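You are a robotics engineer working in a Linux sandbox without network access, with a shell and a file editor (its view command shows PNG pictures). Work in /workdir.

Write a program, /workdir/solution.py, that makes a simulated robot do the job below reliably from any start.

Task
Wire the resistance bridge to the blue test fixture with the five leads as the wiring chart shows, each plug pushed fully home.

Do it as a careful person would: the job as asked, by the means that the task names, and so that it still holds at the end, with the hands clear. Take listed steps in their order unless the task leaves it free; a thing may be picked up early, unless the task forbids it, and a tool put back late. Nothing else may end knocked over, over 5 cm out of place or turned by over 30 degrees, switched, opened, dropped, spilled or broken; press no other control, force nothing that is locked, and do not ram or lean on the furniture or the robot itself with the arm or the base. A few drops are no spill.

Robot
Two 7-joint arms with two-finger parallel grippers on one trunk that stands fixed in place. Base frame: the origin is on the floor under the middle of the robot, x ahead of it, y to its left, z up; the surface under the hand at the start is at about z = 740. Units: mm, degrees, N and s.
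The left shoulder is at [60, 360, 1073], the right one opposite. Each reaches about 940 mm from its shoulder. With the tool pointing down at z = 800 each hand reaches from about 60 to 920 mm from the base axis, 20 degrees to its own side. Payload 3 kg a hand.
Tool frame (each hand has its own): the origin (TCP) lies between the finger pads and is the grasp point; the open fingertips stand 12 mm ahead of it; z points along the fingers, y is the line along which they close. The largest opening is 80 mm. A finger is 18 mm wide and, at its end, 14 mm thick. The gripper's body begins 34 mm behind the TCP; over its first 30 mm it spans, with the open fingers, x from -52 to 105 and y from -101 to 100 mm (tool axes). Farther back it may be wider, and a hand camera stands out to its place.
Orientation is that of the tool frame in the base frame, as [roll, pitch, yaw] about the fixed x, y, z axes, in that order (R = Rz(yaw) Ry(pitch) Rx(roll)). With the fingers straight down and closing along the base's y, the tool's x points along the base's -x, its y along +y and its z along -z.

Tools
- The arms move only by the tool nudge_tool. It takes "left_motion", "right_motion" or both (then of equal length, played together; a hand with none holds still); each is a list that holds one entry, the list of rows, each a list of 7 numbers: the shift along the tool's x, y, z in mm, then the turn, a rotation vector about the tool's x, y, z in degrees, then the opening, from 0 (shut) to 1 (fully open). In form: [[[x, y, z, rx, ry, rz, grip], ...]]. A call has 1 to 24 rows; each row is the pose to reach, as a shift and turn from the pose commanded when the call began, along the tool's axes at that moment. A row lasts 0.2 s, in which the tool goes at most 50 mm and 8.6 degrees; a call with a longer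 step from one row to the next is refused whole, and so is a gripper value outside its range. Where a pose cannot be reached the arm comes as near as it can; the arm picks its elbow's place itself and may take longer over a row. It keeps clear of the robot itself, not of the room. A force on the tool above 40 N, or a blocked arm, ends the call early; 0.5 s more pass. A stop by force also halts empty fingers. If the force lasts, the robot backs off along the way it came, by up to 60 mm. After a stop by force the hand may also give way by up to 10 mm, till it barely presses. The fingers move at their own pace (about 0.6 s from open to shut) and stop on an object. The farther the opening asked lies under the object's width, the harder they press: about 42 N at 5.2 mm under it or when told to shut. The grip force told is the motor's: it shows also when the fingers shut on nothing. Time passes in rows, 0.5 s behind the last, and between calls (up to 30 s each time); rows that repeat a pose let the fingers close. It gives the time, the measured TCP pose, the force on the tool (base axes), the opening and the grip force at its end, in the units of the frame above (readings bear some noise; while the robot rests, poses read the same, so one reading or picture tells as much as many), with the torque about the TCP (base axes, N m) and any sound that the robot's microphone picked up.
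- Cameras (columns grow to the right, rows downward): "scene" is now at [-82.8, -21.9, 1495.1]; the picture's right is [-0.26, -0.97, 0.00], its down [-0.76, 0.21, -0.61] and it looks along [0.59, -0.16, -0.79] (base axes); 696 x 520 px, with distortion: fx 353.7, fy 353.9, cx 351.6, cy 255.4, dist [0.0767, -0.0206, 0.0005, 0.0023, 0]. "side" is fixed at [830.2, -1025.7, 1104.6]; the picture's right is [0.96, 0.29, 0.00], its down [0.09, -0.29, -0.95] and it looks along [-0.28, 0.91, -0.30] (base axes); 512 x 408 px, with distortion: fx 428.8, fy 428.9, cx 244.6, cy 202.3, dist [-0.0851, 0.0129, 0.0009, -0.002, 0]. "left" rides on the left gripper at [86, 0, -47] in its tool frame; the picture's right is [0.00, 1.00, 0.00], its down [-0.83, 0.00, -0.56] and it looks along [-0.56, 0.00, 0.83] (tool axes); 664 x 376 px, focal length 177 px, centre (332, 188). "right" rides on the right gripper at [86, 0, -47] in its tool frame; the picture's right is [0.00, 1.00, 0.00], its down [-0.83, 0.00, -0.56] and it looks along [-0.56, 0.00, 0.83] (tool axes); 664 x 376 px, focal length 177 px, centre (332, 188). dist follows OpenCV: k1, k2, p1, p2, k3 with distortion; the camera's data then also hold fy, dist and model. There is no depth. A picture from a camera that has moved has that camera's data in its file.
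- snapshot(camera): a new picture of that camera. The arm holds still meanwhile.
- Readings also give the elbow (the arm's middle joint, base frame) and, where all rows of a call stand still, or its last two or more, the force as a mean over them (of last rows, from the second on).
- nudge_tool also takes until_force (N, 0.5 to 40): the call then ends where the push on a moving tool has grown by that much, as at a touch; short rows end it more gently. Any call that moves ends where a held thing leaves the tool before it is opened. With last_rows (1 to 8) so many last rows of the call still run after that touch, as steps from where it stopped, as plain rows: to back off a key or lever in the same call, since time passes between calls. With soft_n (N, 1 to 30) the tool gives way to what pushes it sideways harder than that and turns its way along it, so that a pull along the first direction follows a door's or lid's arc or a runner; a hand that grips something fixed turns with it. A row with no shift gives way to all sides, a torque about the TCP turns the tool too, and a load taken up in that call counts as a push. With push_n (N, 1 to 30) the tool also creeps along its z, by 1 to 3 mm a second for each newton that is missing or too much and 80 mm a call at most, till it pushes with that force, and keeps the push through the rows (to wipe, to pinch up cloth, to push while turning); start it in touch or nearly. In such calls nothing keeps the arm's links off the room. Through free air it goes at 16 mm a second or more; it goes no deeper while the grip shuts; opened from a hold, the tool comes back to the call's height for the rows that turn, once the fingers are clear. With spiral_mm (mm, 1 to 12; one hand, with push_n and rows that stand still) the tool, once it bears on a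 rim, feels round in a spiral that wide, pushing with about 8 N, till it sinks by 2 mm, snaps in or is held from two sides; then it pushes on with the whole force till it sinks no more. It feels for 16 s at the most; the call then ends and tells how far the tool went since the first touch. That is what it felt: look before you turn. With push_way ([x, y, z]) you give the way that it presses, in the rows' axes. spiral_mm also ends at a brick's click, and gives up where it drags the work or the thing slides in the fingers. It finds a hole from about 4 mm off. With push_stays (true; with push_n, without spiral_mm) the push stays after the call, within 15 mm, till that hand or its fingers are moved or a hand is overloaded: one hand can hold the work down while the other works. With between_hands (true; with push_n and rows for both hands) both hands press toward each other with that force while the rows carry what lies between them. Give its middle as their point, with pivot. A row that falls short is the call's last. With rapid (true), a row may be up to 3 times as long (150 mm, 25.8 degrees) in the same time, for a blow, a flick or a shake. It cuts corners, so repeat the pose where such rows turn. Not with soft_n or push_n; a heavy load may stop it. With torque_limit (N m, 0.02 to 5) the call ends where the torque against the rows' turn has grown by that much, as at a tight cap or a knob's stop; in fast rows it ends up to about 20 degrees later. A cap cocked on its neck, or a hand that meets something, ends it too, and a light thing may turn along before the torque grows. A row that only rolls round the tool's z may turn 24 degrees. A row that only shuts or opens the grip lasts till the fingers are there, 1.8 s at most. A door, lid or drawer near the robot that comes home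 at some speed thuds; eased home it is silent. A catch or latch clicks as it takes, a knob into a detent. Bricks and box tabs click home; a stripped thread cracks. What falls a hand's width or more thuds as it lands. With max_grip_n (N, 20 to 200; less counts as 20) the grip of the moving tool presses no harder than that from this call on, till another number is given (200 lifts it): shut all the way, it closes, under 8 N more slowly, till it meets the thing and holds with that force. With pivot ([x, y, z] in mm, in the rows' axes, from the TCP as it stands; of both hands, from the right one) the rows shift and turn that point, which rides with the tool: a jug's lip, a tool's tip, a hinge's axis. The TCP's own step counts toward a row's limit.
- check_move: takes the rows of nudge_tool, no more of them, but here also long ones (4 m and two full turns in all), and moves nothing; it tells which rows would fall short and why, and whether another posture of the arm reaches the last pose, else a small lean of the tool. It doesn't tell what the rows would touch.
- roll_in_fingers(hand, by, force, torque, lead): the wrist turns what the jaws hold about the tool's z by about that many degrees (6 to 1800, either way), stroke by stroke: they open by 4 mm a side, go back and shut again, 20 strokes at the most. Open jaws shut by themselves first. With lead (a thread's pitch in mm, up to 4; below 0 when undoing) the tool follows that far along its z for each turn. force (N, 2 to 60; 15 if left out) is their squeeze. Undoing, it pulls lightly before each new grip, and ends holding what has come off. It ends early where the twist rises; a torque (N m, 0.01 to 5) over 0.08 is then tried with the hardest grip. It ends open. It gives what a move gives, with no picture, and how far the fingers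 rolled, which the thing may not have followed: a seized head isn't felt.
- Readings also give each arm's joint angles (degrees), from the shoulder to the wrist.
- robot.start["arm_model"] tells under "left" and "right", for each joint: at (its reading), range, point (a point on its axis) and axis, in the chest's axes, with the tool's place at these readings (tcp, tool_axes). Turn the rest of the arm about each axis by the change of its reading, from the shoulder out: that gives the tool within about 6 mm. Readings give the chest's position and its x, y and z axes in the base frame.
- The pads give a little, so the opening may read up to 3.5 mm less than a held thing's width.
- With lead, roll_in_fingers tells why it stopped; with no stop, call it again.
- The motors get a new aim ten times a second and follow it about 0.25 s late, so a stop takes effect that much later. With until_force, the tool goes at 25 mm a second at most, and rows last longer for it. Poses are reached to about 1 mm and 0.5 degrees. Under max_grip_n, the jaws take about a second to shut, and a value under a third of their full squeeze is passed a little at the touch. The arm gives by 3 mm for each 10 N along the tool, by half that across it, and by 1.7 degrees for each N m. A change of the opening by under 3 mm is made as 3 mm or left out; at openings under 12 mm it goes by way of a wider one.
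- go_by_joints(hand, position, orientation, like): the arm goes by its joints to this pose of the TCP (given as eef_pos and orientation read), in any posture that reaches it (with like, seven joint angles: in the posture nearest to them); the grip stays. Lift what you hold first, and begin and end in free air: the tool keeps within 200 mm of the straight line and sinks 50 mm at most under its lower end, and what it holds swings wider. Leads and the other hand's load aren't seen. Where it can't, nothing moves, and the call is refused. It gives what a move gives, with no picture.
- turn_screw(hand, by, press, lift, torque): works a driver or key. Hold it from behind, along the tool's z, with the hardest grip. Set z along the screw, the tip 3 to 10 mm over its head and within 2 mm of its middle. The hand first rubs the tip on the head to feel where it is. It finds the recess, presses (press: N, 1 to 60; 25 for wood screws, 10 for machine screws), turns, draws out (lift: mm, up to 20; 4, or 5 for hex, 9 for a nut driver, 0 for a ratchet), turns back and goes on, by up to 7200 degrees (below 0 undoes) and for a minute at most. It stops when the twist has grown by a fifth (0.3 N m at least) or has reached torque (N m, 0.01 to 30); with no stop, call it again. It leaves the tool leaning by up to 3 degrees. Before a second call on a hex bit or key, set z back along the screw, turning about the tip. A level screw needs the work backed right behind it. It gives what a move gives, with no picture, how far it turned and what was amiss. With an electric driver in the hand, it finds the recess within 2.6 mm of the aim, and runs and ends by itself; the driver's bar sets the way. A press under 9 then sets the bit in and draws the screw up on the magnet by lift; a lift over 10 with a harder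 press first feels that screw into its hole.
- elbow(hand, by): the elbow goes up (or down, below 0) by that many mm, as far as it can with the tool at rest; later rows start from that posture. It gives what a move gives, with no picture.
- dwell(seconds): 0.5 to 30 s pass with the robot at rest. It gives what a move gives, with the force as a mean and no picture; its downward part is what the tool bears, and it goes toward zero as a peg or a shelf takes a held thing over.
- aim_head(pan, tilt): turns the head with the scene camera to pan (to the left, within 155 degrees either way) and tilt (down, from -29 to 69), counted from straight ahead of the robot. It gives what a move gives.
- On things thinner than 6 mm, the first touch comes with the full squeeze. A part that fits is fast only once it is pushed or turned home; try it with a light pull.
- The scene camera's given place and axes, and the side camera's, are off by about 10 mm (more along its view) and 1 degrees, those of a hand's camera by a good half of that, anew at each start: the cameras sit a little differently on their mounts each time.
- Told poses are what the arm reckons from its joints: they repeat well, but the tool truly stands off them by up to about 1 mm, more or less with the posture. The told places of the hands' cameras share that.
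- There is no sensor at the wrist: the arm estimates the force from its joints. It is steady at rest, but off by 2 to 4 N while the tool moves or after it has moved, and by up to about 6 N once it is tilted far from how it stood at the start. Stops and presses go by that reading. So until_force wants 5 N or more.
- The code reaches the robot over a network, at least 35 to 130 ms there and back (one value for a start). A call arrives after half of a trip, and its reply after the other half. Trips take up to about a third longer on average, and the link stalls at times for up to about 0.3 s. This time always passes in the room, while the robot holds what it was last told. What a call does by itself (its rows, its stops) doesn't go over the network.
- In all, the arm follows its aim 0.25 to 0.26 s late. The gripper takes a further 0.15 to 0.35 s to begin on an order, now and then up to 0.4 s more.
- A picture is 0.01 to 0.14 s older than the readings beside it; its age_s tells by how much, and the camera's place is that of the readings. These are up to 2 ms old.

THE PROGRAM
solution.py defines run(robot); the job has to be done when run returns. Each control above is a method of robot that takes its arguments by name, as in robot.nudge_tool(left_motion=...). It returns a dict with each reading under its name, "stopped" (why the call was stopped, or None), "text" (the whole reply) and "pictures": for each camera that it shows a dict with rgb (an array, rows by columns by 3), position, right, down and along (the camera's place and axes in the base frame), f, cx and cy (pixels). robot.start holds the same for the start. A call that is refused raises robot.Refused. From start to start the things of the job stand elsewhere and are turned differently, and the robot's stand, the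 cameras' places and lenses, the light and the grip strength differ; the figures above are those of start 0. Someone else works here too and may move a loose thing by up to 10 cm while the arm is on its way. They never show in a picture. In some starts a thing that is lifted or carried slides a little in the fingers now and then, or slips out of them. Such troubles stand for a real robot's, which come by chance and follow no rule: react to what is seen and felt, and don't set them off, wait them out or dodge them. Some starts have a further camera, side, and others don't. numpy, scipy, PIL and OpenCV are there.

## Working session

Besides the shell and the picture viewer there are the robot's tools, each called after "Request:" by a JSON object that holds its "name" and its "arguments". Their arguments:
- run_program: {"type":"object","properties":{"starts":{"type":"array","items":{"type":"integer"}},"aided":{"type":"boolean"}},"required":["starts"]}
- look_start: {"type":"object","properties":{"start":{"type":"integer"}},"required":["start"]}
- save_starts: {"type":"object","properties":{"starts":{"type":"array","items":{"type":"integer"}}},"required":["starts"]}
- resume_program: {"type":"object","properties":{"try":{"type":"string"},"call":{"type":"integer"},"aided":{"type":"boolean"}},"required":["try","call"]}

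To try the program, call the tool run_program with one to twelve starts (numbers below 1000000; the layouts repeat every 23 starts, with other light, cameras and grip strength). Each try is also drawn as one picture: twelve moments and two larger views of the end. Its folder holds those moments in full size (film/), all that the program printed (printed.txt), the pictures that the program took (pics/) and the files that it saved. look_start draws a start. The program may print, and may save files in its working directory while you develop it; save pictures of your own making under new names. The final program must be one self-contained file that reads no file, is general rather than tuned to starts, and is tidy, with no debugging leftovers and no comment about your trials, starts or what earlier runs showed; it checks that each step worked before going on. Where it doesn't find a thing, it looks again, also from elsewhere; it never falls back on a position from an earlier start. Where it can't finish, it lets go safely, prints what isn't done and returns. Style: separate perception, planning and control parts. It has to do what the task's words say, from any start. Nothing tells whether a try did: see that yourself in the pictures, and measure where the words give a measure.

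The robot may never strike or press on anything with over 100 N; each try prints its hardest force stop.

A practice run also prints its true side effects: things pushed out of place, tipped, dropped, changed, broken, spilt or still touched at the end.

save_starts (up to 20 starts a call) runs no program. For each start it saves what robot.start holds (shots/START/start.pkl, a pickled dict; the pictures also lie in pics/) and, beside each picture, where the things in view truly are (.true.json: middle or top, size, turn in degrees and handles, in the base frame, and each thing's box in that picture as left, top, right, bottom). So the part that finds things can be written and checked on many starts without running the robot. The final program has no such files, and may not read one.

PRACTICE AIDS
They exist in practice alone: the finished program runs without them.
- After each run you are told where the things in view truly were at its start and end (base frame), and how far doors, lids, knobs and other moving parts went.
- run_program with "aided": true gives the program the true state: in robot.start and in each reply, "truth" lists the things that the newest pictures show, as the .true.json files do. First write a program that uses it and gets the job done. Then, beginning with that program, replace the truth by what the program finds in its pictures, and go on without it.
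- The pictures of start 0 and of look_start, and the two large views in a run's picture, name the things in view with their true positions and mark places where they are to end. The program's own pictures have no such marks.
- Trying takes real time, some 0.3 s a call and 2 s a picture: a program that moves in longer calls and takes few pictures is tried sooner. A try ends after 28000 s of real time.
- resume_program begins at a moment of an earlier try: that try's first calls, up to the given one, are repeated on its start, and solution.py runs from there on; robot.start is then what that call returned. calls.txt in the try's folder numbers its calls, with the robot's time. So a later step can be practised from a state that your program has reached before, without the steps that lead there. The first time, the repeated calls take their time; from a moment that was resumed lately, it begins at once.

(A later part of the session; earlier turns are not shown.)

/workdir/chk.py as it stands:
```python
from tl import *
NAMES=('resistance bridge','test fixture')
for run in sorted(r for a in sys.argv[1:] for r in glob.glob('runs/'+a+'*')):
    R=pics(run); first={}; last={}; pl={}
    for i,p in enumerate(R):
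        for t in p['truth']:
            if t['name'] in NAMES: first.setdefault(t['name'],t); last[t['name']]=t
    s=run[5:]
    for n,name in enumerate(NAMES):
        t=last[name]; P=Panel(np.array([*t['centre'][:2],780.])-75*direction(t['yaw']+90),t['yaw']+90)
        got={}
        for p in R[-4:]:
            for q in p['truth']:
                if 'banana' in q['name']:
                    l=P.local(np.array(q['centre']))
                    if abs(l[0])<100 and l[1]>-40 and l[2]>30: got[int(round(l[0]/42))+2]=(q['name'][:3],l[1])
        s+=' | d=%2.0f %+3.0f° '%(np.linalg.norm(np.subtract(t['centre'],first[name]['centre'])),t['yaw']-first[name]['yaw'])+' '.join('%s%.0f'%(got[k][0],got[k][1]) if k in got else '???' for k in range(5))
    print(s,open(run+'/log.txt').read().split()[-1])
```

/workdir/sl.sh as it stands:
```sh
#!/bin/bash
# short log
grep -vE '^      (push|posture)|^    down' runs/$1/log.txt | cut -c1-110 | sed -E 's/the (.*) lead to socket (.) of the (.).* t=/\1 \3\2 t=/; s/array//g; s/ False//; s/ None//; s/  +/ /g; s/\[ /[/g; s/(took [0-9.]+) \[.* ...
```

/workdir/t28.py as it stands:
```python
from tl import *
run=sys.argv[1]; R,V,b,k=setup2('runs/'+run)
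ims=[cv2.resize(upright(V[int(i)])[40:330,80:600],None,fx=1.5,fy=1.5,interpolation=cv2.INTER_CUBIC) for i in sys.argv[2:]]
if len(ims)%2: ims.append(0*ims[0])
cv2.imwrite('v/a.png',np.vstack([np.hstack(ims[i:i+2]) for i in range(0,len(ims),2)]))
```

Request:
{"name": "run_program", "arguments": {"starts": [139,142,145,148,149,150,151,153,154,156,157,159], "aided": true}}

```text
start 139: the program ran to its end; ended at 1050 s after 630 calls; force stops 0; side effects: none; picture: runs/021_start139/film.png
truly, at the start (base frame, mm): blue test lead middle [568.0, -229.0, 742.0]; blue banana plug middle [402.0, -34.0, 746.0], turned 41.0 degrees; blue banana plug middle [735.0, -424.0, 746.0], turned 41.0 degrees; red test lead middle [606.0, -206.0, 742.0]; red banana plug middle [435.0, -15.0, 746.0], turned 42.0 degrees; red banana plug middle [777.0, -397.0, 746.0], turned 42.0 degrees; black test lead middle [632.0, -170.0, 742.0]; black banana plug middle [451.0, 12.0, 746.0], turned 45.0 degrees; black banana plug middle [812.0, -352.0, 746.0], turned 45.0 degrees; yellow test lead middle [624.0, -107.0, 742.0]; yellow banana plug middle [437.0, 69.0, 746.0], turned 47.0 degrees; yellow banana plug middle [811.0, -283.0, 746.0], turned 47.0 degrees; green test lead middle [702.0, -132.0, 742.0]; green banana plug middle [510.0, 38.0, 746.0], turned 49.0 degrees; green banana plug middle [894.0, -302.0, 746.0], turned 49.0 degrees; resistance bridge middle [679.0, 82.0, 792.0], turned -45.0 degrees
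truly, at the end (base frame, mm): blue test lead middle [625.0, -158.0, 761.0]; blue banana plug middle [646.0, -10.0, 780.0], turned -45.0 degrees; blue banana plug middle [794.0, -158.0, 780.0], turned 133.0 degrees; red test lead middle [589.0, -115.0, 761.0]; red banana plug middle [557.0, 79.0, 780.0], turned -45.0 degrees; red banana plug middle [765.0, -128.0, 780.0], turned 132.0 degrees; black test lead middle [667.0, -211.0, 756.0]; black banana plug middle [677.0, -38.0, 780.0], turned -45.0 degrees; black banana plug middle [821.0, -190.0, 780.0], turned 133.0 degrees; yellow test lead middle [600.0, -129.0, 761.0]; yellow banana plug middle [588.0, 50.0, 780.0], turned -45.0 degrees; yellow banana plug middle [737.0, -96.0, 780.0], turned 133.0 degrees; green test lead middle [649.0, -168.0, 763.0]; green banana plug middle [617.0, 20.0, 780.0], turned -45.0 degrees; green banana plug middle [849.0, -221.0, 780.0], turned 132.0 degrees; resistance bridge middle [679.0, 82.0, 792.0], turned -45.0 degrees
the yellow lead to socket 1 of the fixture: the lead is caught
the green lead to socket 5 of the fixture: the lead is caught
the green lead to socket 5 of the fixture: no single plug is between the fingers

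start 142: the program ran to its end; ended at 1286 s after 746 calls; force stops 0; side effects: none; picture: runs/021_start142/film.png
truly, at the start (base frame, mm): blue test lead middle [498.0, -159.0, 742.0]; blue banana plug middle [313.0, 18.0, 746.0], turned 46.0 degrees; blue banana plug middle [684.0, -336.0, 746.0], turned 46.0 degrees; red test lead middle [528.0, -144.0, 742.0]; red banana plug middle [343.0, 35.0, 746.0], turned 46.0 degrees; red banana plug middle [712.0, -321.0, 746.0], turned 46.0 degrees; black test lead middle [529.0, -76.0, 742.0]; black banana plug middle [341.0, 98.0, 746.0], turned 47.0 degrees; black banana plug middle [718.0, -250.0, 746.0], turned 47.0 degrees; yellow test lead middle [594.0, -70.0, 742.0]; yellow banana plug middle [415.0, 113.0, 746.0], turned 44.0 degrees; yellow banana plug middle [774.0, -254.0, 746.0], turned 44.0 degrees; green test lead middle [633.0, -62.0, 742.0]; green banana plug middle [454.0, 122.0, 746.0], turned 44.0 degrees; green banana plug middle [811.0, -246.0, 746.0], turned 44.0 degrees; resistance bridge middle [608.0, 153.0, 792.0], turned -45.0 degrees
truly, at the end (base frame, mm): blue test lead middle [604.0, -146.0, 765.0]; blue banana plug middle [637.0, 12.0, 780.0], turned -11.0 degrees; blue banana plug middle [741.0, -110.0, 780.0], turned 132.0 degrees; red test lead middle [552.0, -135.0, 760.0]; red banana plug middle [513.0, 35.0, 780.0], turned -11.0 degrees; red banana plug middle [712.0, -79.0, 780.0], turned 132.0 degrees; black test lead middle [632.0, -156.0, 756.0]; black banana plug middle [677.0, 5.0, 780.0], turned -14.0 degrees; black banana plug middle [768.0, -142.0, 780.0], turned 132.0 degrees; yellow test lead middle [589.0, -136.0, 766.0];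 yellow banana plug middle [555.0, 28.0, 780.0], turned 170.0 degrees; yellow banana plug middle [685.0, -48.0, 780.0], turned 132.0 degrees; green test lead middle [608.0, -164.0, 761.0]; green banana plug middle [595.0, 18.0, 780.0], turned -11.0 degrees; green banana plug middle [600.0, -98.0, 750.0], turned 76.0 degrees; resistance bridge middle [612.0, 106.0, 792.0], turned -11.0 degrees
the yellow lead to socket 1 of the fixture: the plug didn't go home
the green lead to socket 5 of the fixture: the lead is caught
the green lead to socket 5 of the fixture: there is no way to take it just now
the green lead to socket 5 of the fixture: there is no way to take it just now
the green lead to socket 5 of the fixture: there is no way to take it just now
the green lead to socket 5 of the fixture: there is no way to take it just now
the green lead to socket 5 of the fixture: there is no way to take it just now
the green lead to socket 5 of the fixture: there is no way to take it just now
the green lead to socket 5 of the fixture: there is no way to take it just now
the green lead to socket 5 of the fixture: there is no way to take it just now
Not done: the green lead to socket 5 of the fixture

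start 145: the program ran to its end; ended at 1013 s after 591 calls; force stops 0; side effects: none; picture: runs/021_start145/film.png
truly, at the start (base frame, mm): blue test lead middle [516.0, -267.0, 742.0]; blue banana plug middle [339.0, -81.0, 746.0], turned 44.0 degrees; blue banana plug middle [692.0, -454.0, 746.0], turned 44.0 degrees; red test lead middle [586.0, -228.0, 743.0]; red banana plug middle [389.0, -65.0, 746.0], turned 51.0 degrees; red banana plug middle [786.0, -387.0, 746.0], turned 49.0 degrees; black test lead middle [511.0, -151.0, 742.0]; black banana plug middle [327.0, 24.0, 746.0], turned 46.0 degrees; black banana plug middle [643.0, -361.0, 746.0], turned 14.0 degrees; yellow test lead middle [567.0, -136.0, 742.0]; yellow banana plug middle [377.0, 37.0, 746.0], turned 48.0 degrees; yellow banana plug middle [757.0, -308.0, 746.0], turned 48.0 degrees; green test lead middle [614.0, -98.0, 742.0]; green banana plug middle [430.0, 80.0, 746.0], turned 46.0 degrees; green banana plug middle [797.0, -277.0, 746.0], turned 46.0 degrees; resistance bridge middle [608.0, 82.0, 792.0], turned -45.0 degrees
truly, at the end (base frame, mm): blue test lead middle [539.0, -154.0, 761.0]; blue banana plug middle [576.0, -10.0, 780.0], turned -45.0 degrees; blue banana plug middle [708.0, -158.0, 780.0], turned 135.0 degrees; red test lead middle [502.0, -113.0, 760.0]; red banana plug middle [487.0, 80.0, 780.0], turned -45.0 degrees; red banana plug middle [678.0, -129.0, 780.0], turned 135.0 degrees; black test lead middle [574.0, -198.0, 758.0]; black banana plug middle [606.0, -39.0, 780.0], turned -45.0 degrees; black banana plug middle [738.0, -189.0, 780.0], turned 135.0 degrees; yellow test lead middle [495.0, -119.0, 757.0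]; yellow banana plug middle [517.0, 50.0, 780.0], turned 135.0 degrees; yellow banana plug middle [649.0, -99.0, 780.0], turned 135.0 degrees; green test lead middle [579.0, -172.0, 757.0]; green banana plug middle [547.0, 21.0, 780.0], turned -45.0 degrees; green banana plug middle [767.0, -218.0, 780.0], turned 135.0 degrees; test fixture middle [770.0, -97.0, 785.0], turned -45.0 degrees
the black lead to socket 4 of the fixture: a finger stands on another lead
the black lead to socket 4 of the fixture: a finger stands on another lead
the black lead to socket 4 of the fixture: a finger stands on another lead

start 148: the program ran to its end; ended at 1223 s after 699 calls; force stops 0; side effects: none; picture: runs/021_start148/film.png
truly, at the start (base frame, mm): blue test lead middle [557.0, -288.0, 742.0]; blue banana plug middle [377.0, -106.0, 746.0], turned 45.0 degrees; blue banana plug middle [738.0, -470.0, 746.0], turned 45.0 degrees; red test lead middle [658.0, -244.0, 743.0]; red banana plug middle [444.0, -109.0, 747.0], turned 73.0 degrees; red banana plug middle [856.0, -407.0, 746.0], turned 53.0 degrees; black test lead middle [587.0, -214.0, 742.0]; black banana plug middle [419.0, -24.0, 746.0], turned 48.0 degrees; black banana plug middle [774.0, -386.0, 746.0], turned 50.0 degrees; yellow test lead middle [608.0, -161.0, 742.0]; yellow banana plug middle [428.0, 21.0, 746.0], turned 44.0 degrees; yellow banana plug middle [806.0, -321.0, 746.0], turned 61.0 degrees; green test lead middle [693.0, -150.0, 742.0]; green banana plug middle [505.0, 25.0, 746.0], turned 47.0 degrees; green banana plug middle [880.0, -324.0, 746.0], turned 47.0 degrees; resistance bridge middle [643.0, 47.0, 792.0], turned -45.0 degrees
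truly, at the end (base frame, mm): blue test lead middle [572.0, -192.0, 760.0]; blue banana plug middle [611.0, -45.0, 780.0], turned -45.0 degrees; blue banana plug middle [744.0, -200.0, 780.0], turned 135.0 degrees; red test lead middle [542.0, -153.0, 762.0]; red banana plug middle [523.0, 44.0, 780.0], turned -45.0 degrees; red banana plug middle [714.0, -171.0, 780.0], turned 135.0 degrees; black test lead middle [609.0, -235.0, 757.0]; black banana plug middle [641.0, -75.0, 780.0], turned -45.0 degrees; black banana plug middle [773.0, -230.0, 780.0], turned 135.0 degrees; yellow test lead middle [534.0, -158.0, 756.0]; yellow banana plug middle [552.0, 15.0, 780.0], turned -45.0 degrees; yellow banana plug middle [685.0, -141.0, 780.0], turned 135.0 degrees; green test lead middle [615.0, -209.0, 756.0]; green banana plug middle [582.0, -16.0, 780.0], turned -45.0 degrees; green banana plug middle [804.0, -260.0, 780.0], turned 136.0 degrees; test fixture middle [805.0, -139.0, 785.0], turned -45.0 degrees
the green lead to socket 3 of the bridge: the lead is caught
the black lead to socket 4 of the fixture: a finger stands on another lead
the red lead to socket 1 of the bridge: the fingers shut on nothing

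start 149: the program ran to its end; ended at 902 s after 540 calls; force stops 0; side effects: none; picture: runs/021_start149/film.png
truly, at the start (base frame, mm): blue test lead middle [554.0, -144.0, 742.0]; blue banana plug middle [386.0, 50.0, 746.0], turned 41.0 degrees; blue banana plug middle [722.0, -338.0, 746.0], turned 41.0 degrees; red test lead middle [592.0, -104.0, 742.0]; red banana plug middle [413.0, 80.0, 746.0], turned 44.0 degrees; red banana plug middle [771.0, -287.0, 746.0], turned 44.0 degrees; black test lead middle [595.0, -54.0, 742.0]; black banana plug middle [415.0, 128.0, 746.0], turned 45.0 degrees; black banana plug middle [775.0, -237.0, 746.0], turned 45.0 degrees; yellow test lead middle [634.0, -40.0, 742.0]; yellow banana plug middle [452.0, 140.0, 746.0], turned 45.0 degrees; yellow banana plug middle [817.0, -220.0, 746.0], turned 45.0 degrees; green test lead middle [671.0, -19.0, 742.0]; green banana plug middle [490.0, 163.0, 746.0], turned 45.0 degrees; green banana plug middle [850.0, -202.0, 746.0], turned 45.0 degrees; resistance bridge middle [679.0, 153.0, 792.0], turned -45.0 degrees
truly, at the end (base frame, mm): blue test lead middle [621.0, -78.0, 762.0]; blue banana plug middle [655.0, 64.0, 780.0], turned -43.0 degrees; blue banana plug middle [800.0, -94.0, 780.0], turned 126.0 degrees; red test lead middle [587.0, -41.0, 762.0]; red banana plug middle [562.0, 149.0, 780.0], turned -43.0 degrees; red banana plug middle [776.0, -59.0, 780.0], turned 125.0 degrees; black test lead middle [655.0, -129.0, 758.0]; black banana plug middle [685.0, 34.0, 780.0], turned -43.0 degrees; black banana plug middle [825.0, -128.0, 780.0], turned 126.0 degrees; yellow test lead middle [583.0, -46.0, 757.0]; yellow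 banana plug middle [593.0, 121.0, 780.0], turned -43.0 degrees; yellow banana plug middle [751.0, -26.0, 780.0], turned 126.0 degrees; green test lead middle [654.0, -100.0, 757.0]; green banana plug middle [623.0, 92.0, 780.0], turned -43.0 degrees; green banana plug middle [849.0, -162.0, 780.0], turned 127.0 degrees; resistance bridge middle [683.0, 156.0, 792.0], turned -43.0 degrees
the yellow lead to socket 1 of the fixture: the lead is caught
the yellow lead to socket 1 of the fixture: the lead is caught

start 150: the program ran to its end; ended at 982 s after 603 calls; force stops 0; side effects: none; picture: runs/021_start150/film.png
truly, at the start (base frame, mm): blue test lead middle [516.0, -168.0, 742.0]; blue banana plug middle [333.0, 12.0, 746.0], turned 46.0 degrees; blue banana plug middle [699.0, -348.0, 746.0], turned 46.0 degrees; red test lead middle [524.0, -112.0, 742.0]; red banana plug middle [343.0, 69.0, 746.0], turned 45.0 degrees; red banana plug middle [705.0, -294.0, 746.0], turned 45.0 degrees; black test lead middle [592.0, -125.0, 742.0]; black banana plug middle [414.0, 59.0, 746.0], turned 44.0 degrees; black banana plug middle [771.0, -309.0, 746.0], turned 44.0 degrees; yellow test lead middle [560.0, -54.0, 742.0]; yellow banana plug middle [379.0, 127.0, 746.0], turned 45.0 degrees; yellow banana plug middle [741.0, -236.0, 746.0], turned 45.0 degrees; green test lead middle [637.0, -20.0, 742.0]; green banana plug middle [437.0, 140.0, 746.0], turned 51.0 degrees; green banana plug middle [837.0, -181.0, 746.0], turned 51.0 degrees; resistance bridge middle [608.0, 153.0, 792.0], turned -45.0 degrees
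truly, at the end (base frame, mm): blue test lead middle [571.0, -77.0, 760.0]; blue banana plug middle [589.0, 64.0, 780.0], turned -41.0 degrees; blue banana plug middle [743.0, -60.0, 780.0], turned 135.0 degrees; red test lead middle [539.0, -41.0, 764.0]; red banana plug middle [495.0, 147.0, 780.0], turned -41.0 degrees; red banana plug middle [713.0, -30.0, 780.0], turned 135.0 degrees; black test lead middle [619.0, -130.0, 757.0]; black banana plug middle [621.0, 37.0, 780.0], turned -41.0 degrees; black banana plug middle [772.0, -90.0, 780.0], turned 135.0 degrees; yellow test lead middle [536.0, -46.0, 759.0]; yellow banana plug middle [526.0, 119.0, 780.0], turned -41.0 degrees; yellow banana plug middle [683.0, 0.0, 780.0], turned 135.0 degrees; green test lead middle [598.0, -89.0, 764.0]; green banana plug middle [558.0, 92.0, 780.0], turned -41.0 degrees; green banana plug middle [802.0, -119.0, 780.0], turned 135.0 degrees; resistance bridge middle [615.0, 157.0, 792.0], turned -41.0 degrees
the yellow lead to socket 1 of the fixture: the plug didn't go home
the green lead to socket 5 of the fixture: the lead is caught
the blue lead to socket 3 of the fixture: a finger stands on another lead

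start 151: the program ran to its end; ended at 1034 s after 653 calls; force stops 0; side effects: none; picture: runs/021_start151/film.png
truly, at the start (base frame, mm): blue test lead middle [485.0, -138.0, 742.0]; blue banana plug middle [309.0, 49.0, 746.0], turned 43.0 degrees; blue banana plug middle [661.0, -324.0, 746.0], turned 43.0 degrees; red test lead middle [518.0, -111.0, 742.0]; red banana plug middle [340.0, 74.0, 746.0], turned 44.0 degrees; red banana plug middle [696.0, -295.0, 746.0], turned 44.0 degrees; black test lead middle [554.0, -93.0, 742.0]; black banana plug middle [377.0, 93.0, 746.0], turned 44.0 degrees; black banana plug middle [732.0, -278.0, 746.0], turned 44.0 degrees; yellow test lead middle [578.0, -59.0, 742.0]; yellow banana plug middle [396.0, 123.0, 746.0], turned 45.0 degrees; yellow banana plug middle [759.0, -240.0, 746.0], turned 45.0 degrees; green test lead middle [671.0, -21.0, 742.0]; green banana plug middle [472.0, 141.0, 746.0], turned 51.0 degrees; green banana plug middle [869.0, -184.0, 746.0], turned 51.0 degrees; resistance bridge middle [608.0, 153.0, 792.0], turned -45.0 degrees
truly, at the end (base frame, mm): blue test lead middle [565.0, -75.0, 765.0]; blue banana plug middle [577.0, 67.0, 780.0], turned -48.0 degrees; blue banana plug middle [751.0, -82.0, 780.0], turned 135.0 degrees; red test lead middle [532.0, -33.0, 766.0]; red banana plug middle [492.0, 159.0, 780.0], turned -47.0 degrees; red banana plug middle [721.0, -52.0, 780.0], turned 135.0 degrees; black test lead middle [597.0, -119.0, 758.0]; black banana plug middle [605.0, 35.0, 780.0], turned -48.0 degrees; black banana plug middle [780.0, -112.0, 780.0], turned 135.0 degrees; yellow test lead middle [522.0, -41.0, 756.0]; yellow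 banana plug middle [520.0, 129.0, 780.0], turned -49.0 degrees; yellow banana plug middle [690.0, -23.0, 780.0], turned 135.0 degrees; green test lead middle [614.0, -93.0, 755.0]; green banana plug middle [548.0, 97.0, 780.0], turned -48.0 degrees; green banana plug middle [810.0, -142.0, 780.0], turned 136.0 degrees; resistance bridge middle [613.0, 156.0, 792.0], turned -48.0 degrees
the green lead to socket 5 of the fixture: the lead is caught
the red lead to socket 1 of the bridge: the plug didn't go home
the green lead to socket 5 of the fixture: the plug didn't go home

start 153: the program ran to its end; ended at 1651 s after 971 calls; force stops 5, the hardest at 40 N; side effects: none; picture: runs/021_start153/film.png
truly, at the start (base frame, mm): blue test lead middle [520.0, -241.0, 742.0]; blue banana plug middle [345.0, -54.0, 746.0], turned 43.0 degrees; blue banana plug middle [695.0, -429.0, 746.0], turned 43.0 degrees; red test lead middle [600.0, -265.0, 742.0]; red banana plug middle [418.0, -84.0, 746.0], turned 45.0 degrees; red banana plug middle [781.0, -446.0, 746.0], turned 45.0 degrees; black test lead middle [682.0, -223.0, 743.0]; black banana plug middle [472.0, -82.0, 747.0], turned 47.0 degrees; black banana plug middle [897.0, -357.0, 747.0], turned 50.0 degrees; yellow test lead middle [583.0, -171.0, 742.0]; yellow banana plug middle [402.0, 11.0, 746.0], turned 45.0 degrees; yellow banana plug middle [758.0, -358.0, 746.0], turned 40.0 degrees; green test lead middle [622.0, -133.0, 743.0]; green banana plug middle [448.0, 54.0, 746.0], turned 45.0 degrees; green banana plug middle [768.0, -342.0, 746.0], turned 32.0 degrees; resistance bridge middle [643.0, 47.0, 792.0], turned -45.0 degrees
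truly, at the end (base frame, mm): blue test lead middle [635.0, -192.0, 757.0]; blue banana plug middle [627.0, -42.0, 780.0], turned -41.0 degrees; blue banana plug middle [786.0, -177.0, 780.0], turned 133.0 degrees; red test lead middle [572.0, -137.0, 760.0]; red banana plug middle [531.0, 39.0, 780.0], turned -41.0 degrees; red banana plug middle [757.0, -146.0, 780.0], turned 133.0 degrees; black test lead middle [669.0, -234.0, 758.0]; black banana plug middle [659.0, -70.0, 780.0], turned 139.0 degrees; black banana plug middle [815.0, -207.0, 780.0], turned -47.0 degrees; yellow test lead middle [561.0, -143.0, 755.0]; yellow banana plug middle [563.0, 11.0, 780.0], turned -39.0 degrees; yellow banana plug middle [725.0, -120.0, 780.0], turned -45.0 degrees; green test lead middle [638.0, -195.0, 762.0]; green banana plug middle [595.0, -16.0, 780.0], turned -41.0 degrees; green banana plug middle [843.0, -238.0, 780.0], turned 133.0 degrees; resistance bridge middle [652.0, 51.0, 792.0], turned -41.0 degrees
the black lead to socket 5 of the bridge: a finger stands on another lead
the black lead to socket 5 of the bridge: a finger stands on another lead
the yellow lead to socket 1 of the fixture: a finger stands on another lead
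the yellow lead to socket 1 of the fixture: the plug didn't go home
the yellow lead to socket 1 of the fixture: the way down is blocked
the yellow lead to socket 1 of the fixture: the way down is blocked
the yellow lead to socket 1 of the fixture: the place is out of reach
the yellow lead to socket 1 of the fixture: the way down is blocked
the yellow lead to socket 1 of the fixture: the place is out of reach
the yellow lead to socket 1 of the fixture: the way down is blocked
the yellow lead to socket 1 of the fixture: the place is out of reach
the yellow lead to socket 1 of the fixture: the place is out of reach
the yellow lead to socket 1 of the fixture: the place is out of reach
the blue lead to socket 4 of the bridge: the plug didn't go home
the black lead to socket 4 of the fixture: the way to the socket is blocked
the black lead to socket 5 of the bridge: the plug didn't go home
Not done: the yellow lead to socket 1 of the fixture

start 154: the program ran to its end; ended at 1286 s after 749 calls; force stops 1, the hardest at 40 N; side effects: none; picture: runs/021_start154/film.png
truly, at the start (base frame, mm): blue test lead middle [511.0, -222.0, 742.0]; blue banana plug middle [328.0, -43.0, 746.0], turned 46.0 degrees; blue banana plug middle [695.0, -402.0, 746.0], turned 46.0 degrees; red test lead middle [559.0, -219.0, 742.0]; red banana plug middle [378.0, -37.0, 746.0], turned 45.0 degrees; red banana plug middle [741.0, -400.0, 746.0], turned 45.0 degrees; black test lead middle [592.0, -197.0, 742.0]; black banana plug middle [406.0, -20.0, 746.0], turned 46.0 degrees; black banana plug middle [777.0, -374.0, 746.0], turned 46.0 degrees; yellow test lead middle [621.0, -169.0, 742.0]; yellow banana plug middle [440.0, 13.0, 746.0], turned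 45.0 degrees; yellow banana plug middle [801.0, -352.0, 746.0], turned 45.0 degrees; green test lead middle [666.0, -142.0, 742.0]; green banana plug middle [496.0, 50.0, 746.0], turned 42.0 degrees; green banana plug middle [837.0, -333.0, 746.0], turned 42.0 degrees; resistance bridge middle [643.0, 47.0, 792.0], turned -45.0 degrees
truly, at the end (base frame, mm): blue test lead middle [609.0, -205.0, 755.0]; blue banana plug middle [618.0, -42.0, 780.0], turned -44.0 degrees; blue banana plug middle [750.0, -207.0, 780.0], turned 131.0 degrees; red test lead middle [539.0, -146.0, 759.0]; red banana plug middle [528.0, 45.0, 780.0], turned -44.0 degrees; red banana plug middle [722.0, -176.0, 780.0], turned 130.0 degrees; black test lead middle [622.0, -242.0, 757.0]; black banana plug middle [649.0, -71.0, 780.0], turned -44.0 degrees; black banana plug middle [778.0, -239.0, 779.0], turned 132.0 degrees; yellow test lead middle [547.0, -164.0, 757.0]; yellow banana plug middle [558.0, 16.0, 780.0], turned 137.0 degrees; yellow banana plug middle [695.0, -144.0, 780.0], turned 131.0 degrees; green test lead middle [611.0, -210.0, 759.0]; green banana plug middle [588.0, -14.0, 780.0], turned -43.0 degrees; green banana plug middle [804.0, -271.0, 780.0], turned 130.0 degrees; test fixture middle [816.0, -151.0, 785.0], turned -49.0 degrees
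the green lead to socket 3 of the bridge: the lead is caught, or has slipped
the black lead to socket 4 of the fixture: there is no way to take it just now
the black lead to socket 4 of the fixture: the fingers shut on nothing

start 156: the program ran to its end; ended at 1049 s after 622 calls; force stops 0; side effects: none; picture: runs/021_start156/film.png
truly, at the start (base frame, mm): blue test lead middle [579.0, -256.0, 742.0]; blue banana plug middle [400.0, -73.0, 746.0], turned 44.0 degrees; blue banana plug middle [759.0, -440.0, 746.0], turned 44.0 degrees; red test lead middle [576.0, -186.0, 742.0]; red banana plug middle [390.0, -9.0, 746.0], turned 46.0 degrees; red banana plug middle [761.0, -364.0, 746.0], turned 46.0 degrees; black test lead middle [624.0, -174.0, 742.0]; black banana plug middle [439.0, 4.0, 746.0], turned 46.0 degrees; black banana plug middle [808.0, -352.0, 746.0], turned 46.0 degrees; yellow test lead middle [636.0, -133.0, 742.0]; yellow banana plug middle [452.0, 44.0, 746.0], turned 46.0 degrees; yellow banana plug middle [821.0, -311.0, 746.0], turned 46.0 degrees; green test lead middle [663.0, -74.0, 742.0]; green banana plug middle [481.0, 106.0, 746.0], turned 45.0 degrees; green banana plug middle [845.0, -254.0, 746.0], turned 45.0 degrees; resistance bridge middle [679.0, 82.0, 792.0], turned -45.0 degrees
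truly, at the end (base frame, mm): blue test lead middle [618.0, -163.0, 759.0]; blue banana plug middle [647.0, -10.0, 780.0], turned -45.0 degrees; blue banana plug middle [785.0, -167.0, 780.0], turned 131.0 degrees; red test lead middle [590.0, -119.0, 764.0]; red banana plug middle [558.0, 79.0, 780.0], turned -45.0 degrees; red banana plug middle [758.0, -136.0, 780.0], turned 130.0 degrees; black test lead middle [651.0, -208.0, 757.0]; black banana plug middle [677.0, -39.0, 780.0], turned -45.0 degrees; black banana plug middle [812.0, -199.0, 780.0], turned 131.0 degrees; yellow test lead middle [592.0, -134.0, 760.0]; yellow banana plug middle [587.0, 49.0, 780.0], turned -45.0 degrees; yellow banana plug middle [731.0, -104.0, 780.0], turned 131.0 degrees; green test lead middle [642.0, -164.0, 767.0]; green banana plug middle [617.0, 20.0, 780.0], turned -45.0 degrees; green banana plug middle [840.0, -231.0, 780.0], turned 130.0 degrees; test fixture middle [852.0, -111.0, 785.0], turned -50.0 degrees
the black lead to socket 4 of the fixture: a finger stands on another lead

start 157: the program ran to its end; ended at 969 s after 584 calls; force stops 0; side effects: none; picture: runs/021_start157/film.png
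truly, at the start (base frame, mm): blue test lead middle [515.0, -252.0, 742.0]; blue banana plug middle [341.0, -64.0, 746.0], turned 43.0 degrees; blue banana plug middle [690.0, -439.0, 746.0], turned 43.0 degrees; red test lead middle [588.0, -230.0, 742.0]; red banana plug middle [406.0, -50.0, 746.0], turned 45.0 degrees; red banana plug middle [771.0, -410.0, 746.0], turned 45.0 degrees; black test lead middle [549.0, -160.0, 742.0]; black banana plug middle [371.0, 25.0, 746.0], turned 44.0 degrees; black banana plug middle [726.0, -345.0, 746.0], turned 44.0 degrees; yellow test lead middle [580.0, -126.0, 742.0]; yellow banana plug middle [397.0, 54.0, 746.0], turned 45.0 degrees; yellow banana plug middle [763.0, -306.0, 746.0], turned 45.0 degrees; green test lead middle [651.0, -136.0, 742.0]; green banana plug middle [460.0, 36.0, 746.0], turned 48.0 degrees; green banana plug middle [841.0, -308.0, 746.0], turned 48.0 degrees; resistance bridge middle [608.0, 82.0, 792.0], turned -45.0 degrees
truly, at the end (base frame, mm): blue test lead middle [549.0, -151.0, 762.0]; blue banana plug middle [576.0, -9.0, 780.0], turned -45.0 degrees; blue banana plug middle [728.0, -155.0, 780.0], turned 135.0 degrees; red test lead middle [518.0, -114.0, 764.0]; red banana plug middle [487.0, 80.0, 780.0], turned -45.0 degrees; red banana plug middle [698.0, -126.0, 780.0], turned 135.0 degrees; black test lead middle [614.0, -207.0, 757.0]; black banana plug middle [606.0, -39.0, 780.0], turned -45.0 degrees; black banana plug middle [758.0, -185.0, 780.0], turned 135.0 degrees; yellow test lead middle [513.0, -123.0, 757.0]; yellow banana plug middle [516.0, 50.0, 780.0], turned -46.0 degrees; yellow banana plug middle [668.0, -97.0, 780.0], turned 135.0 degrees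; green test lead middle [591.0, -173.0, 758.0]; green banana plug middle [547.0, 21.0, 780.0], turned -45.0 degrees; green banana plug middle [787.0, -215.0, 780.0], turned 135.0 degrees; resistance bridge middle [608.0, 82.0, 792.0], turned -45.0 degrees
the black lead to socket 4 of the fixture: a finger stands on another lead

start 159: the program ran to its end; ended at 1427 s after 821 calls; force stops 0; side effects: none; picture: runs/021_start159/film.png
truly, at the start (base frame, mm): blue test lead middle [598.0, -184.0, 742.0]; blue banana plug middle [410.0, -9.0, 746.0], turned 47.0 degrees; blue banana plug middle [786.0, -358.0, 746.0], turned 47.0 degrees; red test lead middle [637.0, -170.0, 742.0]; red banana plug middle [451.0, 7.0, 746.0], turned 46.0 degrees; red banana plug middle [823.0, -346.0, 746.0], turned 46.0 degrees; black test lead middle [657.0, -115.0, 742.0]; black banana plug middle [471.0, 62.0, 746.0], turned 46.0 degrees; black banana plug middle [842.0, -293.0, 746.0], turned 46.0 degrees; yellow test lead middle [648.0, -59.0, 742.0]; yellow banana plug middle [467.0, 123.0, 746.0], turned 45.0 degrees; yellow banana plug middle [830.0, -240.0, 746.0], turned 45.0 degrees; green test lead middle [675.0, -32.0, 742.0]; green banana plug middle [494.0, 149.0, 746.0], turned 45.0 degrees; green banana plug middle [857.0, -213.0, 746.0], turned 45.0 degrees; resistance bridge middle [679.0, 153.0, 792.0], turned -45.0 degrees
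truly, at the end (base frame, mm): blue test lead middle [616.0, -80.0, 773.0]; blue banana plug middle [602.0, 83.0, 780.0], turned -59.0 degrees; blue banana plug middle [765.0, -70.0, 780.0], turned 131.0 degrees; red test lead middle [565.0, -4.0, 761.0]; red banana plug middle [536.0, 190.0, 780.0], turned -59.0 degrees; red banana plug middle [738.0, -37.0, 780.0], turned 129.0 degrees; black test lead middle [622.0, -84.0, 770.0]; black banana plug middle [624.0, 47.0, 780.0], turned -59.0 degrees; black banana plug middle [791.0, -102.0, 780.0], turned 129.0 degrees; yellow test lead middle [548.0, 73.0, 819.0]; yellow banana plug middle [558.0, 154.0, 780.0], turned 123.0 degrees; yellow banana plug middle [712.0, -4.0, 780.0], turned 129.0 degrees; green test lead middle [617.0, -60.0, 759.0]; green banana plug middle [580.0, 118.0, 780.0], turned -59.0 degrees; green banana plug middle [817.0, -135.0, 780.0], turned 129.0 degrees; test fixture middle [833.0, -15.0, 785.0], turned -51.0 degrees
the green lead to socket 5 of the fixture: the lead is caught
the green lead to socket 5 of the fixture: the lead is caught
the blue lead to socket 3 of the fixture: a finger stands on another lead
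the blue lead to socket 3 of the fixture: a finger stands on another lead
the blue lead to socket 3 of the fixture: a finger stands on another lead
the red lead to socket 1 of the bridge: the plug didn't go home
the red lead to socket 1 of the bridge: the plug didn't go home
the green lead to socket 5 of the fixture: the plug didn't go home
Not done: the bridge wasn't found again
```

```bash
cd /workdir && python chk.py 021; grep -h lengths runs/021*/log.txt | tr -d '\n' | sed 's/ *lengths//g'; echo; grep STOP runs/021*/log.txt | cut -c1-230; ./sl.sh 021_start142 | cut -c1-330
```

```text
021_start139 | d= 0  +0° red-13 yel-12 gre-13 blu-13 bla-11 | d= 1  +0° yel-12 red-13 blu-11 bla-13 gre-13 1702
021_start142 | d=47 +34° red-14 yel-12 gre-15 blu-13 bla-12 | d=26  +5° yel-12 red-12 blu-11 bla-13 ??? 2230
021_start145 | d= 0  +0° red-12 yel-12 gre-11 blu-13 bla-12 | d= 0  +0° yel-12 red-13 blu-12 bla-13 gre-13 1629
021_start148 | d= 1  +0° red-13 yel-13 gre-13 blu-13 bla-13 | d= 0  +0° yel-11 red-12 blu-11 bla-12 gre-11 2036
021_start149 | d= 5  +2° red-13 yel-12 gre-13 blu-11 bla-13 | d= 0  +0° yel-14 red-13 blu-13 bla-12 gre-12 1430
021_start150 | d= 8  +4° red-11 yel-12 gre-11 blu-12 bla-12 | d= 0  +0° yel-12 red-12 blu-12 bla-13 gre-12 1599
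021_start151 | d= 6  -3° red-13 yel-12 gre-13 blu-11 bla-12 | d=33  +3° yel-13 red-12 blu-12 bla-13 gre-13 1708
021_start153 | d= 8  +4° red-11 yel-12 gre-13 blu-12 bla-17 | d= 0  +0° yel-18 red-13 blu-13 bla-12 gre-13 2848
021_start154 | d= 7  +1° red-13 yel-13 gre-13 blu-13 bla-12 | d= 0  +0° yel-12 red-12 blu-12 bla-11 gre-13 2235
021_start156 | d= 0  +0° red-13 yel-13 gre-13 blu-13 bla-12 | d= 0  +0° yel-13 red-13 blu-12 bla-12 gre-11 1703
021_start157 | d= 0  +0° red-12 yel-13 gre-11 blu-12 bla-12 | d= 0  +0° yel-13 red-13 blu-12 bla-12 gre-13 1681
021_start159 | d=26 -14° red-13 yel-13 gre-12 blu-12 bla-11 | d=23 -14° yel-12 red-13 blu-12 bla-12 gre-13 2772
 [30.5 31.  30.5 31.  30.5] [31.  30.5 31.  31.  29.5] [31.  31.5 31.  23.5 31. ] [29.  31.  31.5 32.  27. ] [30.5 30.5 30.  26.5 29. ] [28.  31.5 32.  32.5 27.5] [31.5 31.5 31.5 33.  31.5] [27.  30.  29.5 29.5 27.5] [29.5 29.5 30.5 27.5 30.5] [28.5 30.  29.5 29.5 30.5] [30.5 31.  30.5 31.  32. ] [30.5 31.  31.  30.  29. ] [30.5 31.  30.  29.  28.5] [30.5 32.  33.  31.5 31.5] [30.  31.  30.  30.  28.5] [30.5 31.5 31.  30.  30. ] [30.5 31.5 30.  30.5 30.5] [29.5 31.  30.5 30.  30.5] [31.5 32.5 31.  30.5 31. ]
runs/021_start153/log.txt:   STOP c916 ['nudge', 'press', 'push_home', 'insert'] [ 1.8  2.7 -2.6] stopped in row 2 (right hand): the force on the tool passed its limit at 40 N (the readings are from after the stop); the commanded 
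runs/021_start154/log.txt:   STOP c331 ['tilt', 'push_home', 'insert', 'advance'] [ 0.2 -1.   0. ] stopped in row 4 (right hand): the force on the tool passed its limit at 40 N (the readings are from after the stop); the commanded
mount [-0.5 0.7 -0.8] [6.4 1.3 -15.3] [[555.2, 101.5, 780.7], 45.1, [727.3, -77.8, 780.7]
#p12 c30 black b5 t=40|plug [-151.5, -153.6], 137, '0.86'|measure 0.86 -> 0.89 dip -5.8 lift -0.2|insert 0.0 hd 138 lean 26 [-141.5 -153.3]|took 11.6 z-0.1|follow 0 0.75 [-0. 0.4] 0.3|enter 0.0 [0.2 10.4 -0.1]
#p19 c68 yellow f1 t=106|plug [405.7, -96. ], -45, '0.91'|measure 0.91 -> 0.91 dip -1.2 lift 1.7|insert 1.0 hd -55 lean 9 [396.1 -95.9]|took 11.6 z-0.2|follow 1 0.83 [-0.4 0. ] 0.0|enter 0.0 [0.1 5.9 0. ]|spiral [-0. 10.4 0. ] sank|rock 2.5:11.|rock -2.5:11.2|rock 5.0:11.8|rock -5.0:12.1|rock 0.0:12.7|left in [27.8 21. 0.1]|MISH
#p22 c109 yellow f1 t=186|follow 1 0.78 [-0.2 -0. ] 0.0|reseat
#p27 c137 blue b4 t=220|plug [-115.3, -230.2], 135, '0.89'|measure 0.89 -> 0.88 dip -1.1 lift -0.4|insert 0.5 hd 136 lean 26 [-104.9 -230. ]|took 11.6 z-0.2|follow 0 0.85 [1.3 1.7] 0.6|enter 0.0 [1. 7.9 -0.2]|rock 2.5:14.5|rock -2.5:15.9 
#p34 c186 red f2 t=294|plug [409.3, -187.7], -44, '0.90'|measure 0.90 -> 0.90 dip -1.2 lift 1.5|insert 0.0 hd -44 lean 26 [400.2 -187.8]|took 11.6 z-0.3|follow 1 0.81 [0.2 0. ] 0.0|enter 0.0 [-0.4 11.6 -0.2]
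#p41 c224 green b3 t=362|plug [-88.9, -56.1], 134, '0.88'|shift 4.1 beh -5 hd 149 lean -46 [-93.9 -56.1] [-89.8, -138.5], 153|took 11.9 z-0.5
#p46 c251 green b3 t=409|plug [-87.4, -138.8], 156, '0.86'|measure 0.86 -> 0.86 dip 7.7 lift 1.4|insert 0.0 hd 156 lean 16 [-78.1 -135.4]|took 11.9 z-0.1|follow 0 0.84 [1.3 1.8] 0.6|enter 0.0 [0.6 12.7 0.1]|rescue before the blue lead to socket 3 of the fixture
#p53 c292 green f5 t=477|plug [333.8, -57.1], -9, '0.90'|rake 4.8 hd -104 lean -46 [316.6 -47.2] [367.2, -135. ], -104|raked [9. 35.6 3.3] [0.1 -1. 1.3] stopped in row 5 right hand: the force on the tool changed by as|MISHAP the lead is caught
#p58 c318 blue f3 t=526|plug [322.3, -221.1], -18, '0.91'|measure 0.91 -> 0.90 dip -1.2 lift 1.6|insert 0.0 hd -19 lean 26 [314.2 -225.2]|took 11.9 z-0.4|follow 1 0.79 [-0. 0.4] 0.0|enter 0.0 [-0.4 11.1 0.2]
#p65 c356 yellow b2 t=594|plug [-35.3, -101.2], 120, '0.87'|measure 0.87 -> 0.86 dip -1.2 lift 0.3|insert 2.0 hd 90 lean 26 [-25.6 -103.8]|took 11.6 z-0.1|follow 0 0.86 [1.5 1.3] 0.9|enter 0.0 [-0.9 7.5 -0.5]|rescue before the black lead to socket 4 of the fixture
#p72 c394 green f5 t=653|plug [363.2, -103.6], -15, '0.90'|shift 3.3 beh 2 hd 0 lean 12 [361.5 -104.6] [385.1, -137.5], -30|took 11.9 z-0.4
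#p77 c420 black f4 t=705|plug [339.3, -139.6], 21, '0.75'|shift 3.6 beh -20 hd 21 lean 0 [347.2 -121.2] [373.9, -178.3], -25|took 2.6 z-0.2
#p82 c447 black f4 t=760|plug [352.1, -182.3], -21, '0.91'|measure 0.91 -> 0.92 dip -6.5 lift 0.3|insert 0.0 hd -22 lean 26 [343.5 -186. ]|took 11.9 z-0.4|follow 1 0.58 [0.6 0.4] 0.3|enter 0.0 [-0.1 11.5 0.2]
#p89 c484 red b1 t=837|plug [-41.4, -198.1], 87, '0.88'|measure 0.88 -> 0.85 dip -2.3 lift 0.1|insert 0.0 hd 87 lean 26 [-34.7 -205.4]|took 11.9 z-0.3|follow 0 0.83 [0.2 0.9] 0.0|enter 0.0 [-0.3 6.3 -0.2]|rock 2.5:13.6|rock -2.5:15.2|rock 5.0:15.6|rock -5.0:17.5|rock 0.0:20.7 SNAP
#p96 c537 green f5 t=918|plug|shift 4.7 beh 58 hd -97 lean 0 [130.7 -250.1] [178.6, -192.1], -79|took 2.6 z-0.3
#p100 c561 green f5 t=971|plug|shift 5.8 beh 38 hd -108 lean 0 [134.3 -260.6] [187.3, -203.2], -79|took 2.6 z-0.6
#p104 c586 green f5 t=1025|plug|shift 4.2 beh 38 hd -90 lean 0 [152.2 -261.6] [194.9, -203.7], -78|took 3.0 z-0.2
#p108 c610 green f5 t=1078|plug|shift 4.7 beh 58 hd -117 lean 0 [110.3 -239.7] [166. , -187.7], -84|took 2.6 z-0.4
#p112 c635 green f5 t=1133|plug|MISHAP there is no way to take it just now
#p117 c647 green f5 t=1148|plug [167.5, -78.7], 128, '0.53'|rake 8.9 hd 60 lean 26 [171.9 -59.4] [192.2, -135. ], 60|raked [1. -1.9 -0.9] [0.8 -1.5 1.9]
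#p122 c667 green f5 t=1182|plug|MISHAP there is no way to take it just now
#p127 c679 green f5 t=1197|plug|MISHAP there is no way to take it just now
#p132 c691 green f5 t=1213|plug|MISHAP there is no way to take it just now
#p137 c703 green f5 t=1228|plug|MISHAP there is no way to take it just now
#p142 c715 green f5 t=1243|plug|MISHAP there is no way to take it just now
#p147 c727 green f5 t=1258|plug|MISHAP there is no way to take it just now
#p152 c739 green f5 t=1274|plug|MISHAP there is no way to take it just now|END wall 2230|
```

View /workdir/runs/021_start142/film.png

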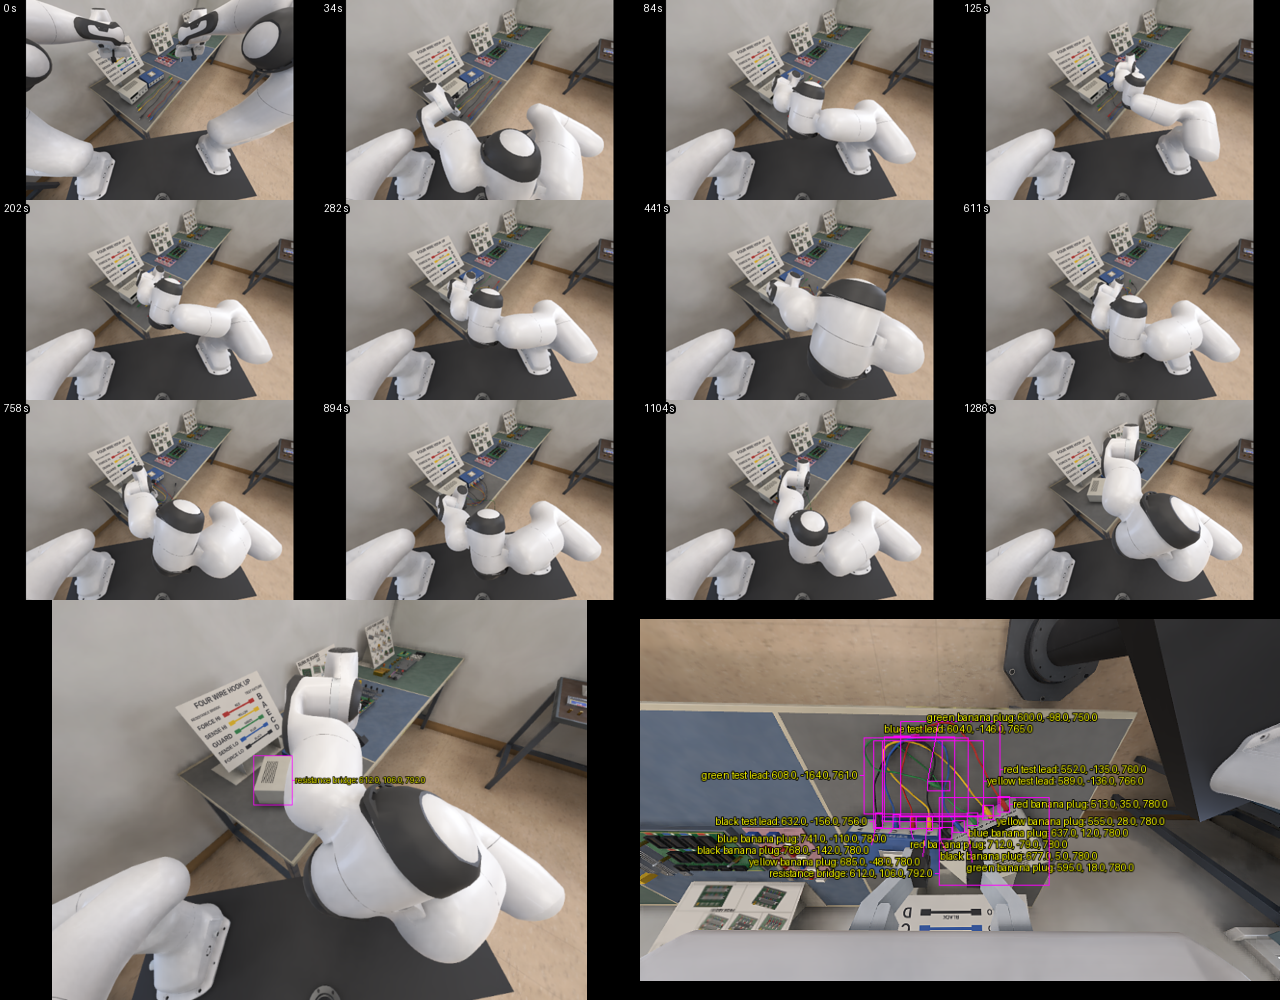

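```bash
cd /workdir && cat t24.py; python t24.py 021_start142 021_start159 021_start153; cat t23.py; python t28.py 021_start142 86 87 88 90 91 92 93 94 95
```

```text
from tl import *
for run in sys.argv[1:]:
    R,V,b,k=setup2('runs/'+run); last={}
    for i,p in enumerate(R):
        for t in p['truth']:
            if t['name'] in('test fixture','resistance bridge'):
                c=b.frame.local(np.array(t['centre']))
                if t['name'] not in last or np.linalg.norm(c-last[t['name']])>2.5:
                    print(i,'t=%.0f'%p['t'],p['by'],t['name'],c,t.get('yaw'),t.get('tilt')); last[t['name']]=c
    print()
0 t=10 ['search', 'survey'] resistance bridge [ 1.1 73.8 51.3] -45.0 0
1 t=13 ['look', 'search'] test fixture [260.6  66.8  44.3] -53.0 0
92 t=911 ['look', 'look_down'] resistance bridge [ 1.1 76.6 51.3] -45.0 0
108 t=1126 ['look', 'look_down'] test fixture [286.7  67.4  44.3] -48.0 0
110 t=1131 ['look', 'look_down'] resistance bridge [37.1 43.3 51.3] -11.0 0

0 t=10 ['search', 'survey'] resistance bridge [-1.3 75.3 51.8] -45.0 0
2 t=16 ['look', 'survey'] test fixture [249.   65.   44.8] -37.0 0
104 t=960 ['look', 'face_box'] resistance bridge [ 5.7 72.5 51.8] -42.0 0
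105 t=962 ['look', 'face_box'] resistance bridge [15.  63.4 51.8] -35.0 0
106 t=971 ['look', 'face_box'] resistance bridge [17.8 62.  52.8] -33.0 1
107 t=1014 ['look', 'face_box'] resistance bridge [19.2 67.6 52.8] -35.0 0
108 t=1036 ['look', 'look_down'] resistance bridge [-25.4  65.3  51.8] -59.0 0
110 t=1039 ['look', 'look_down'] test fixture [227.1  61.3  44.8] -52.0 0
121 t=1182 ['look', 'face_box'] test fixture [228.5  67.   44.8] -50.0 0
131 t=1276 ['look', 'look_down'] test fixture [225.7  65.6  44.8] -51.0 0

0 t=10 ['search', 'survey'] resistance bridge [-0.2 75.3 51.9] -45.0 0
2 t=16 ['look', 'survey'] test fixture [262.2 105.4  44.9] -47.0 0
69 t=622 ['look', 'face_box'] resistance bridge [ 1.2 78.2 51.9] -44.0 0
165 t=1612 ['look', 'face_box'] resistance bridge [ 2.7 82.4 51.9] -41.0 0

from tl import *
run=sys.argv[1]; R,V,b,k=setup2('runs/'+run)
ims=[]
for i in map(int,sys.argv[2:]):
    top=TopView(V[i:i+4],b,(-230,-290),(560,90),1.0)
    rgb=np.zeros(top.places.shape,np.float32); near=np.full(top.seen.shape,np.inf)
    for v in V[i:i+4]:
        d=np.where(behind_hand(v,top.places),np.inf,np.linalg.norm(top.places-v.position,axis=-1))
        rgb=np.where((d<near)[...,None],np.nan_to_num(v.sample(v.rgb,top.places)),rgb); near=np.minimum(near,d)
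    ims.append(rgb[::-1,:,::-1].astype(np.uint8))
cv2.imwrite('v/a.png',np.vstack(ims))
```

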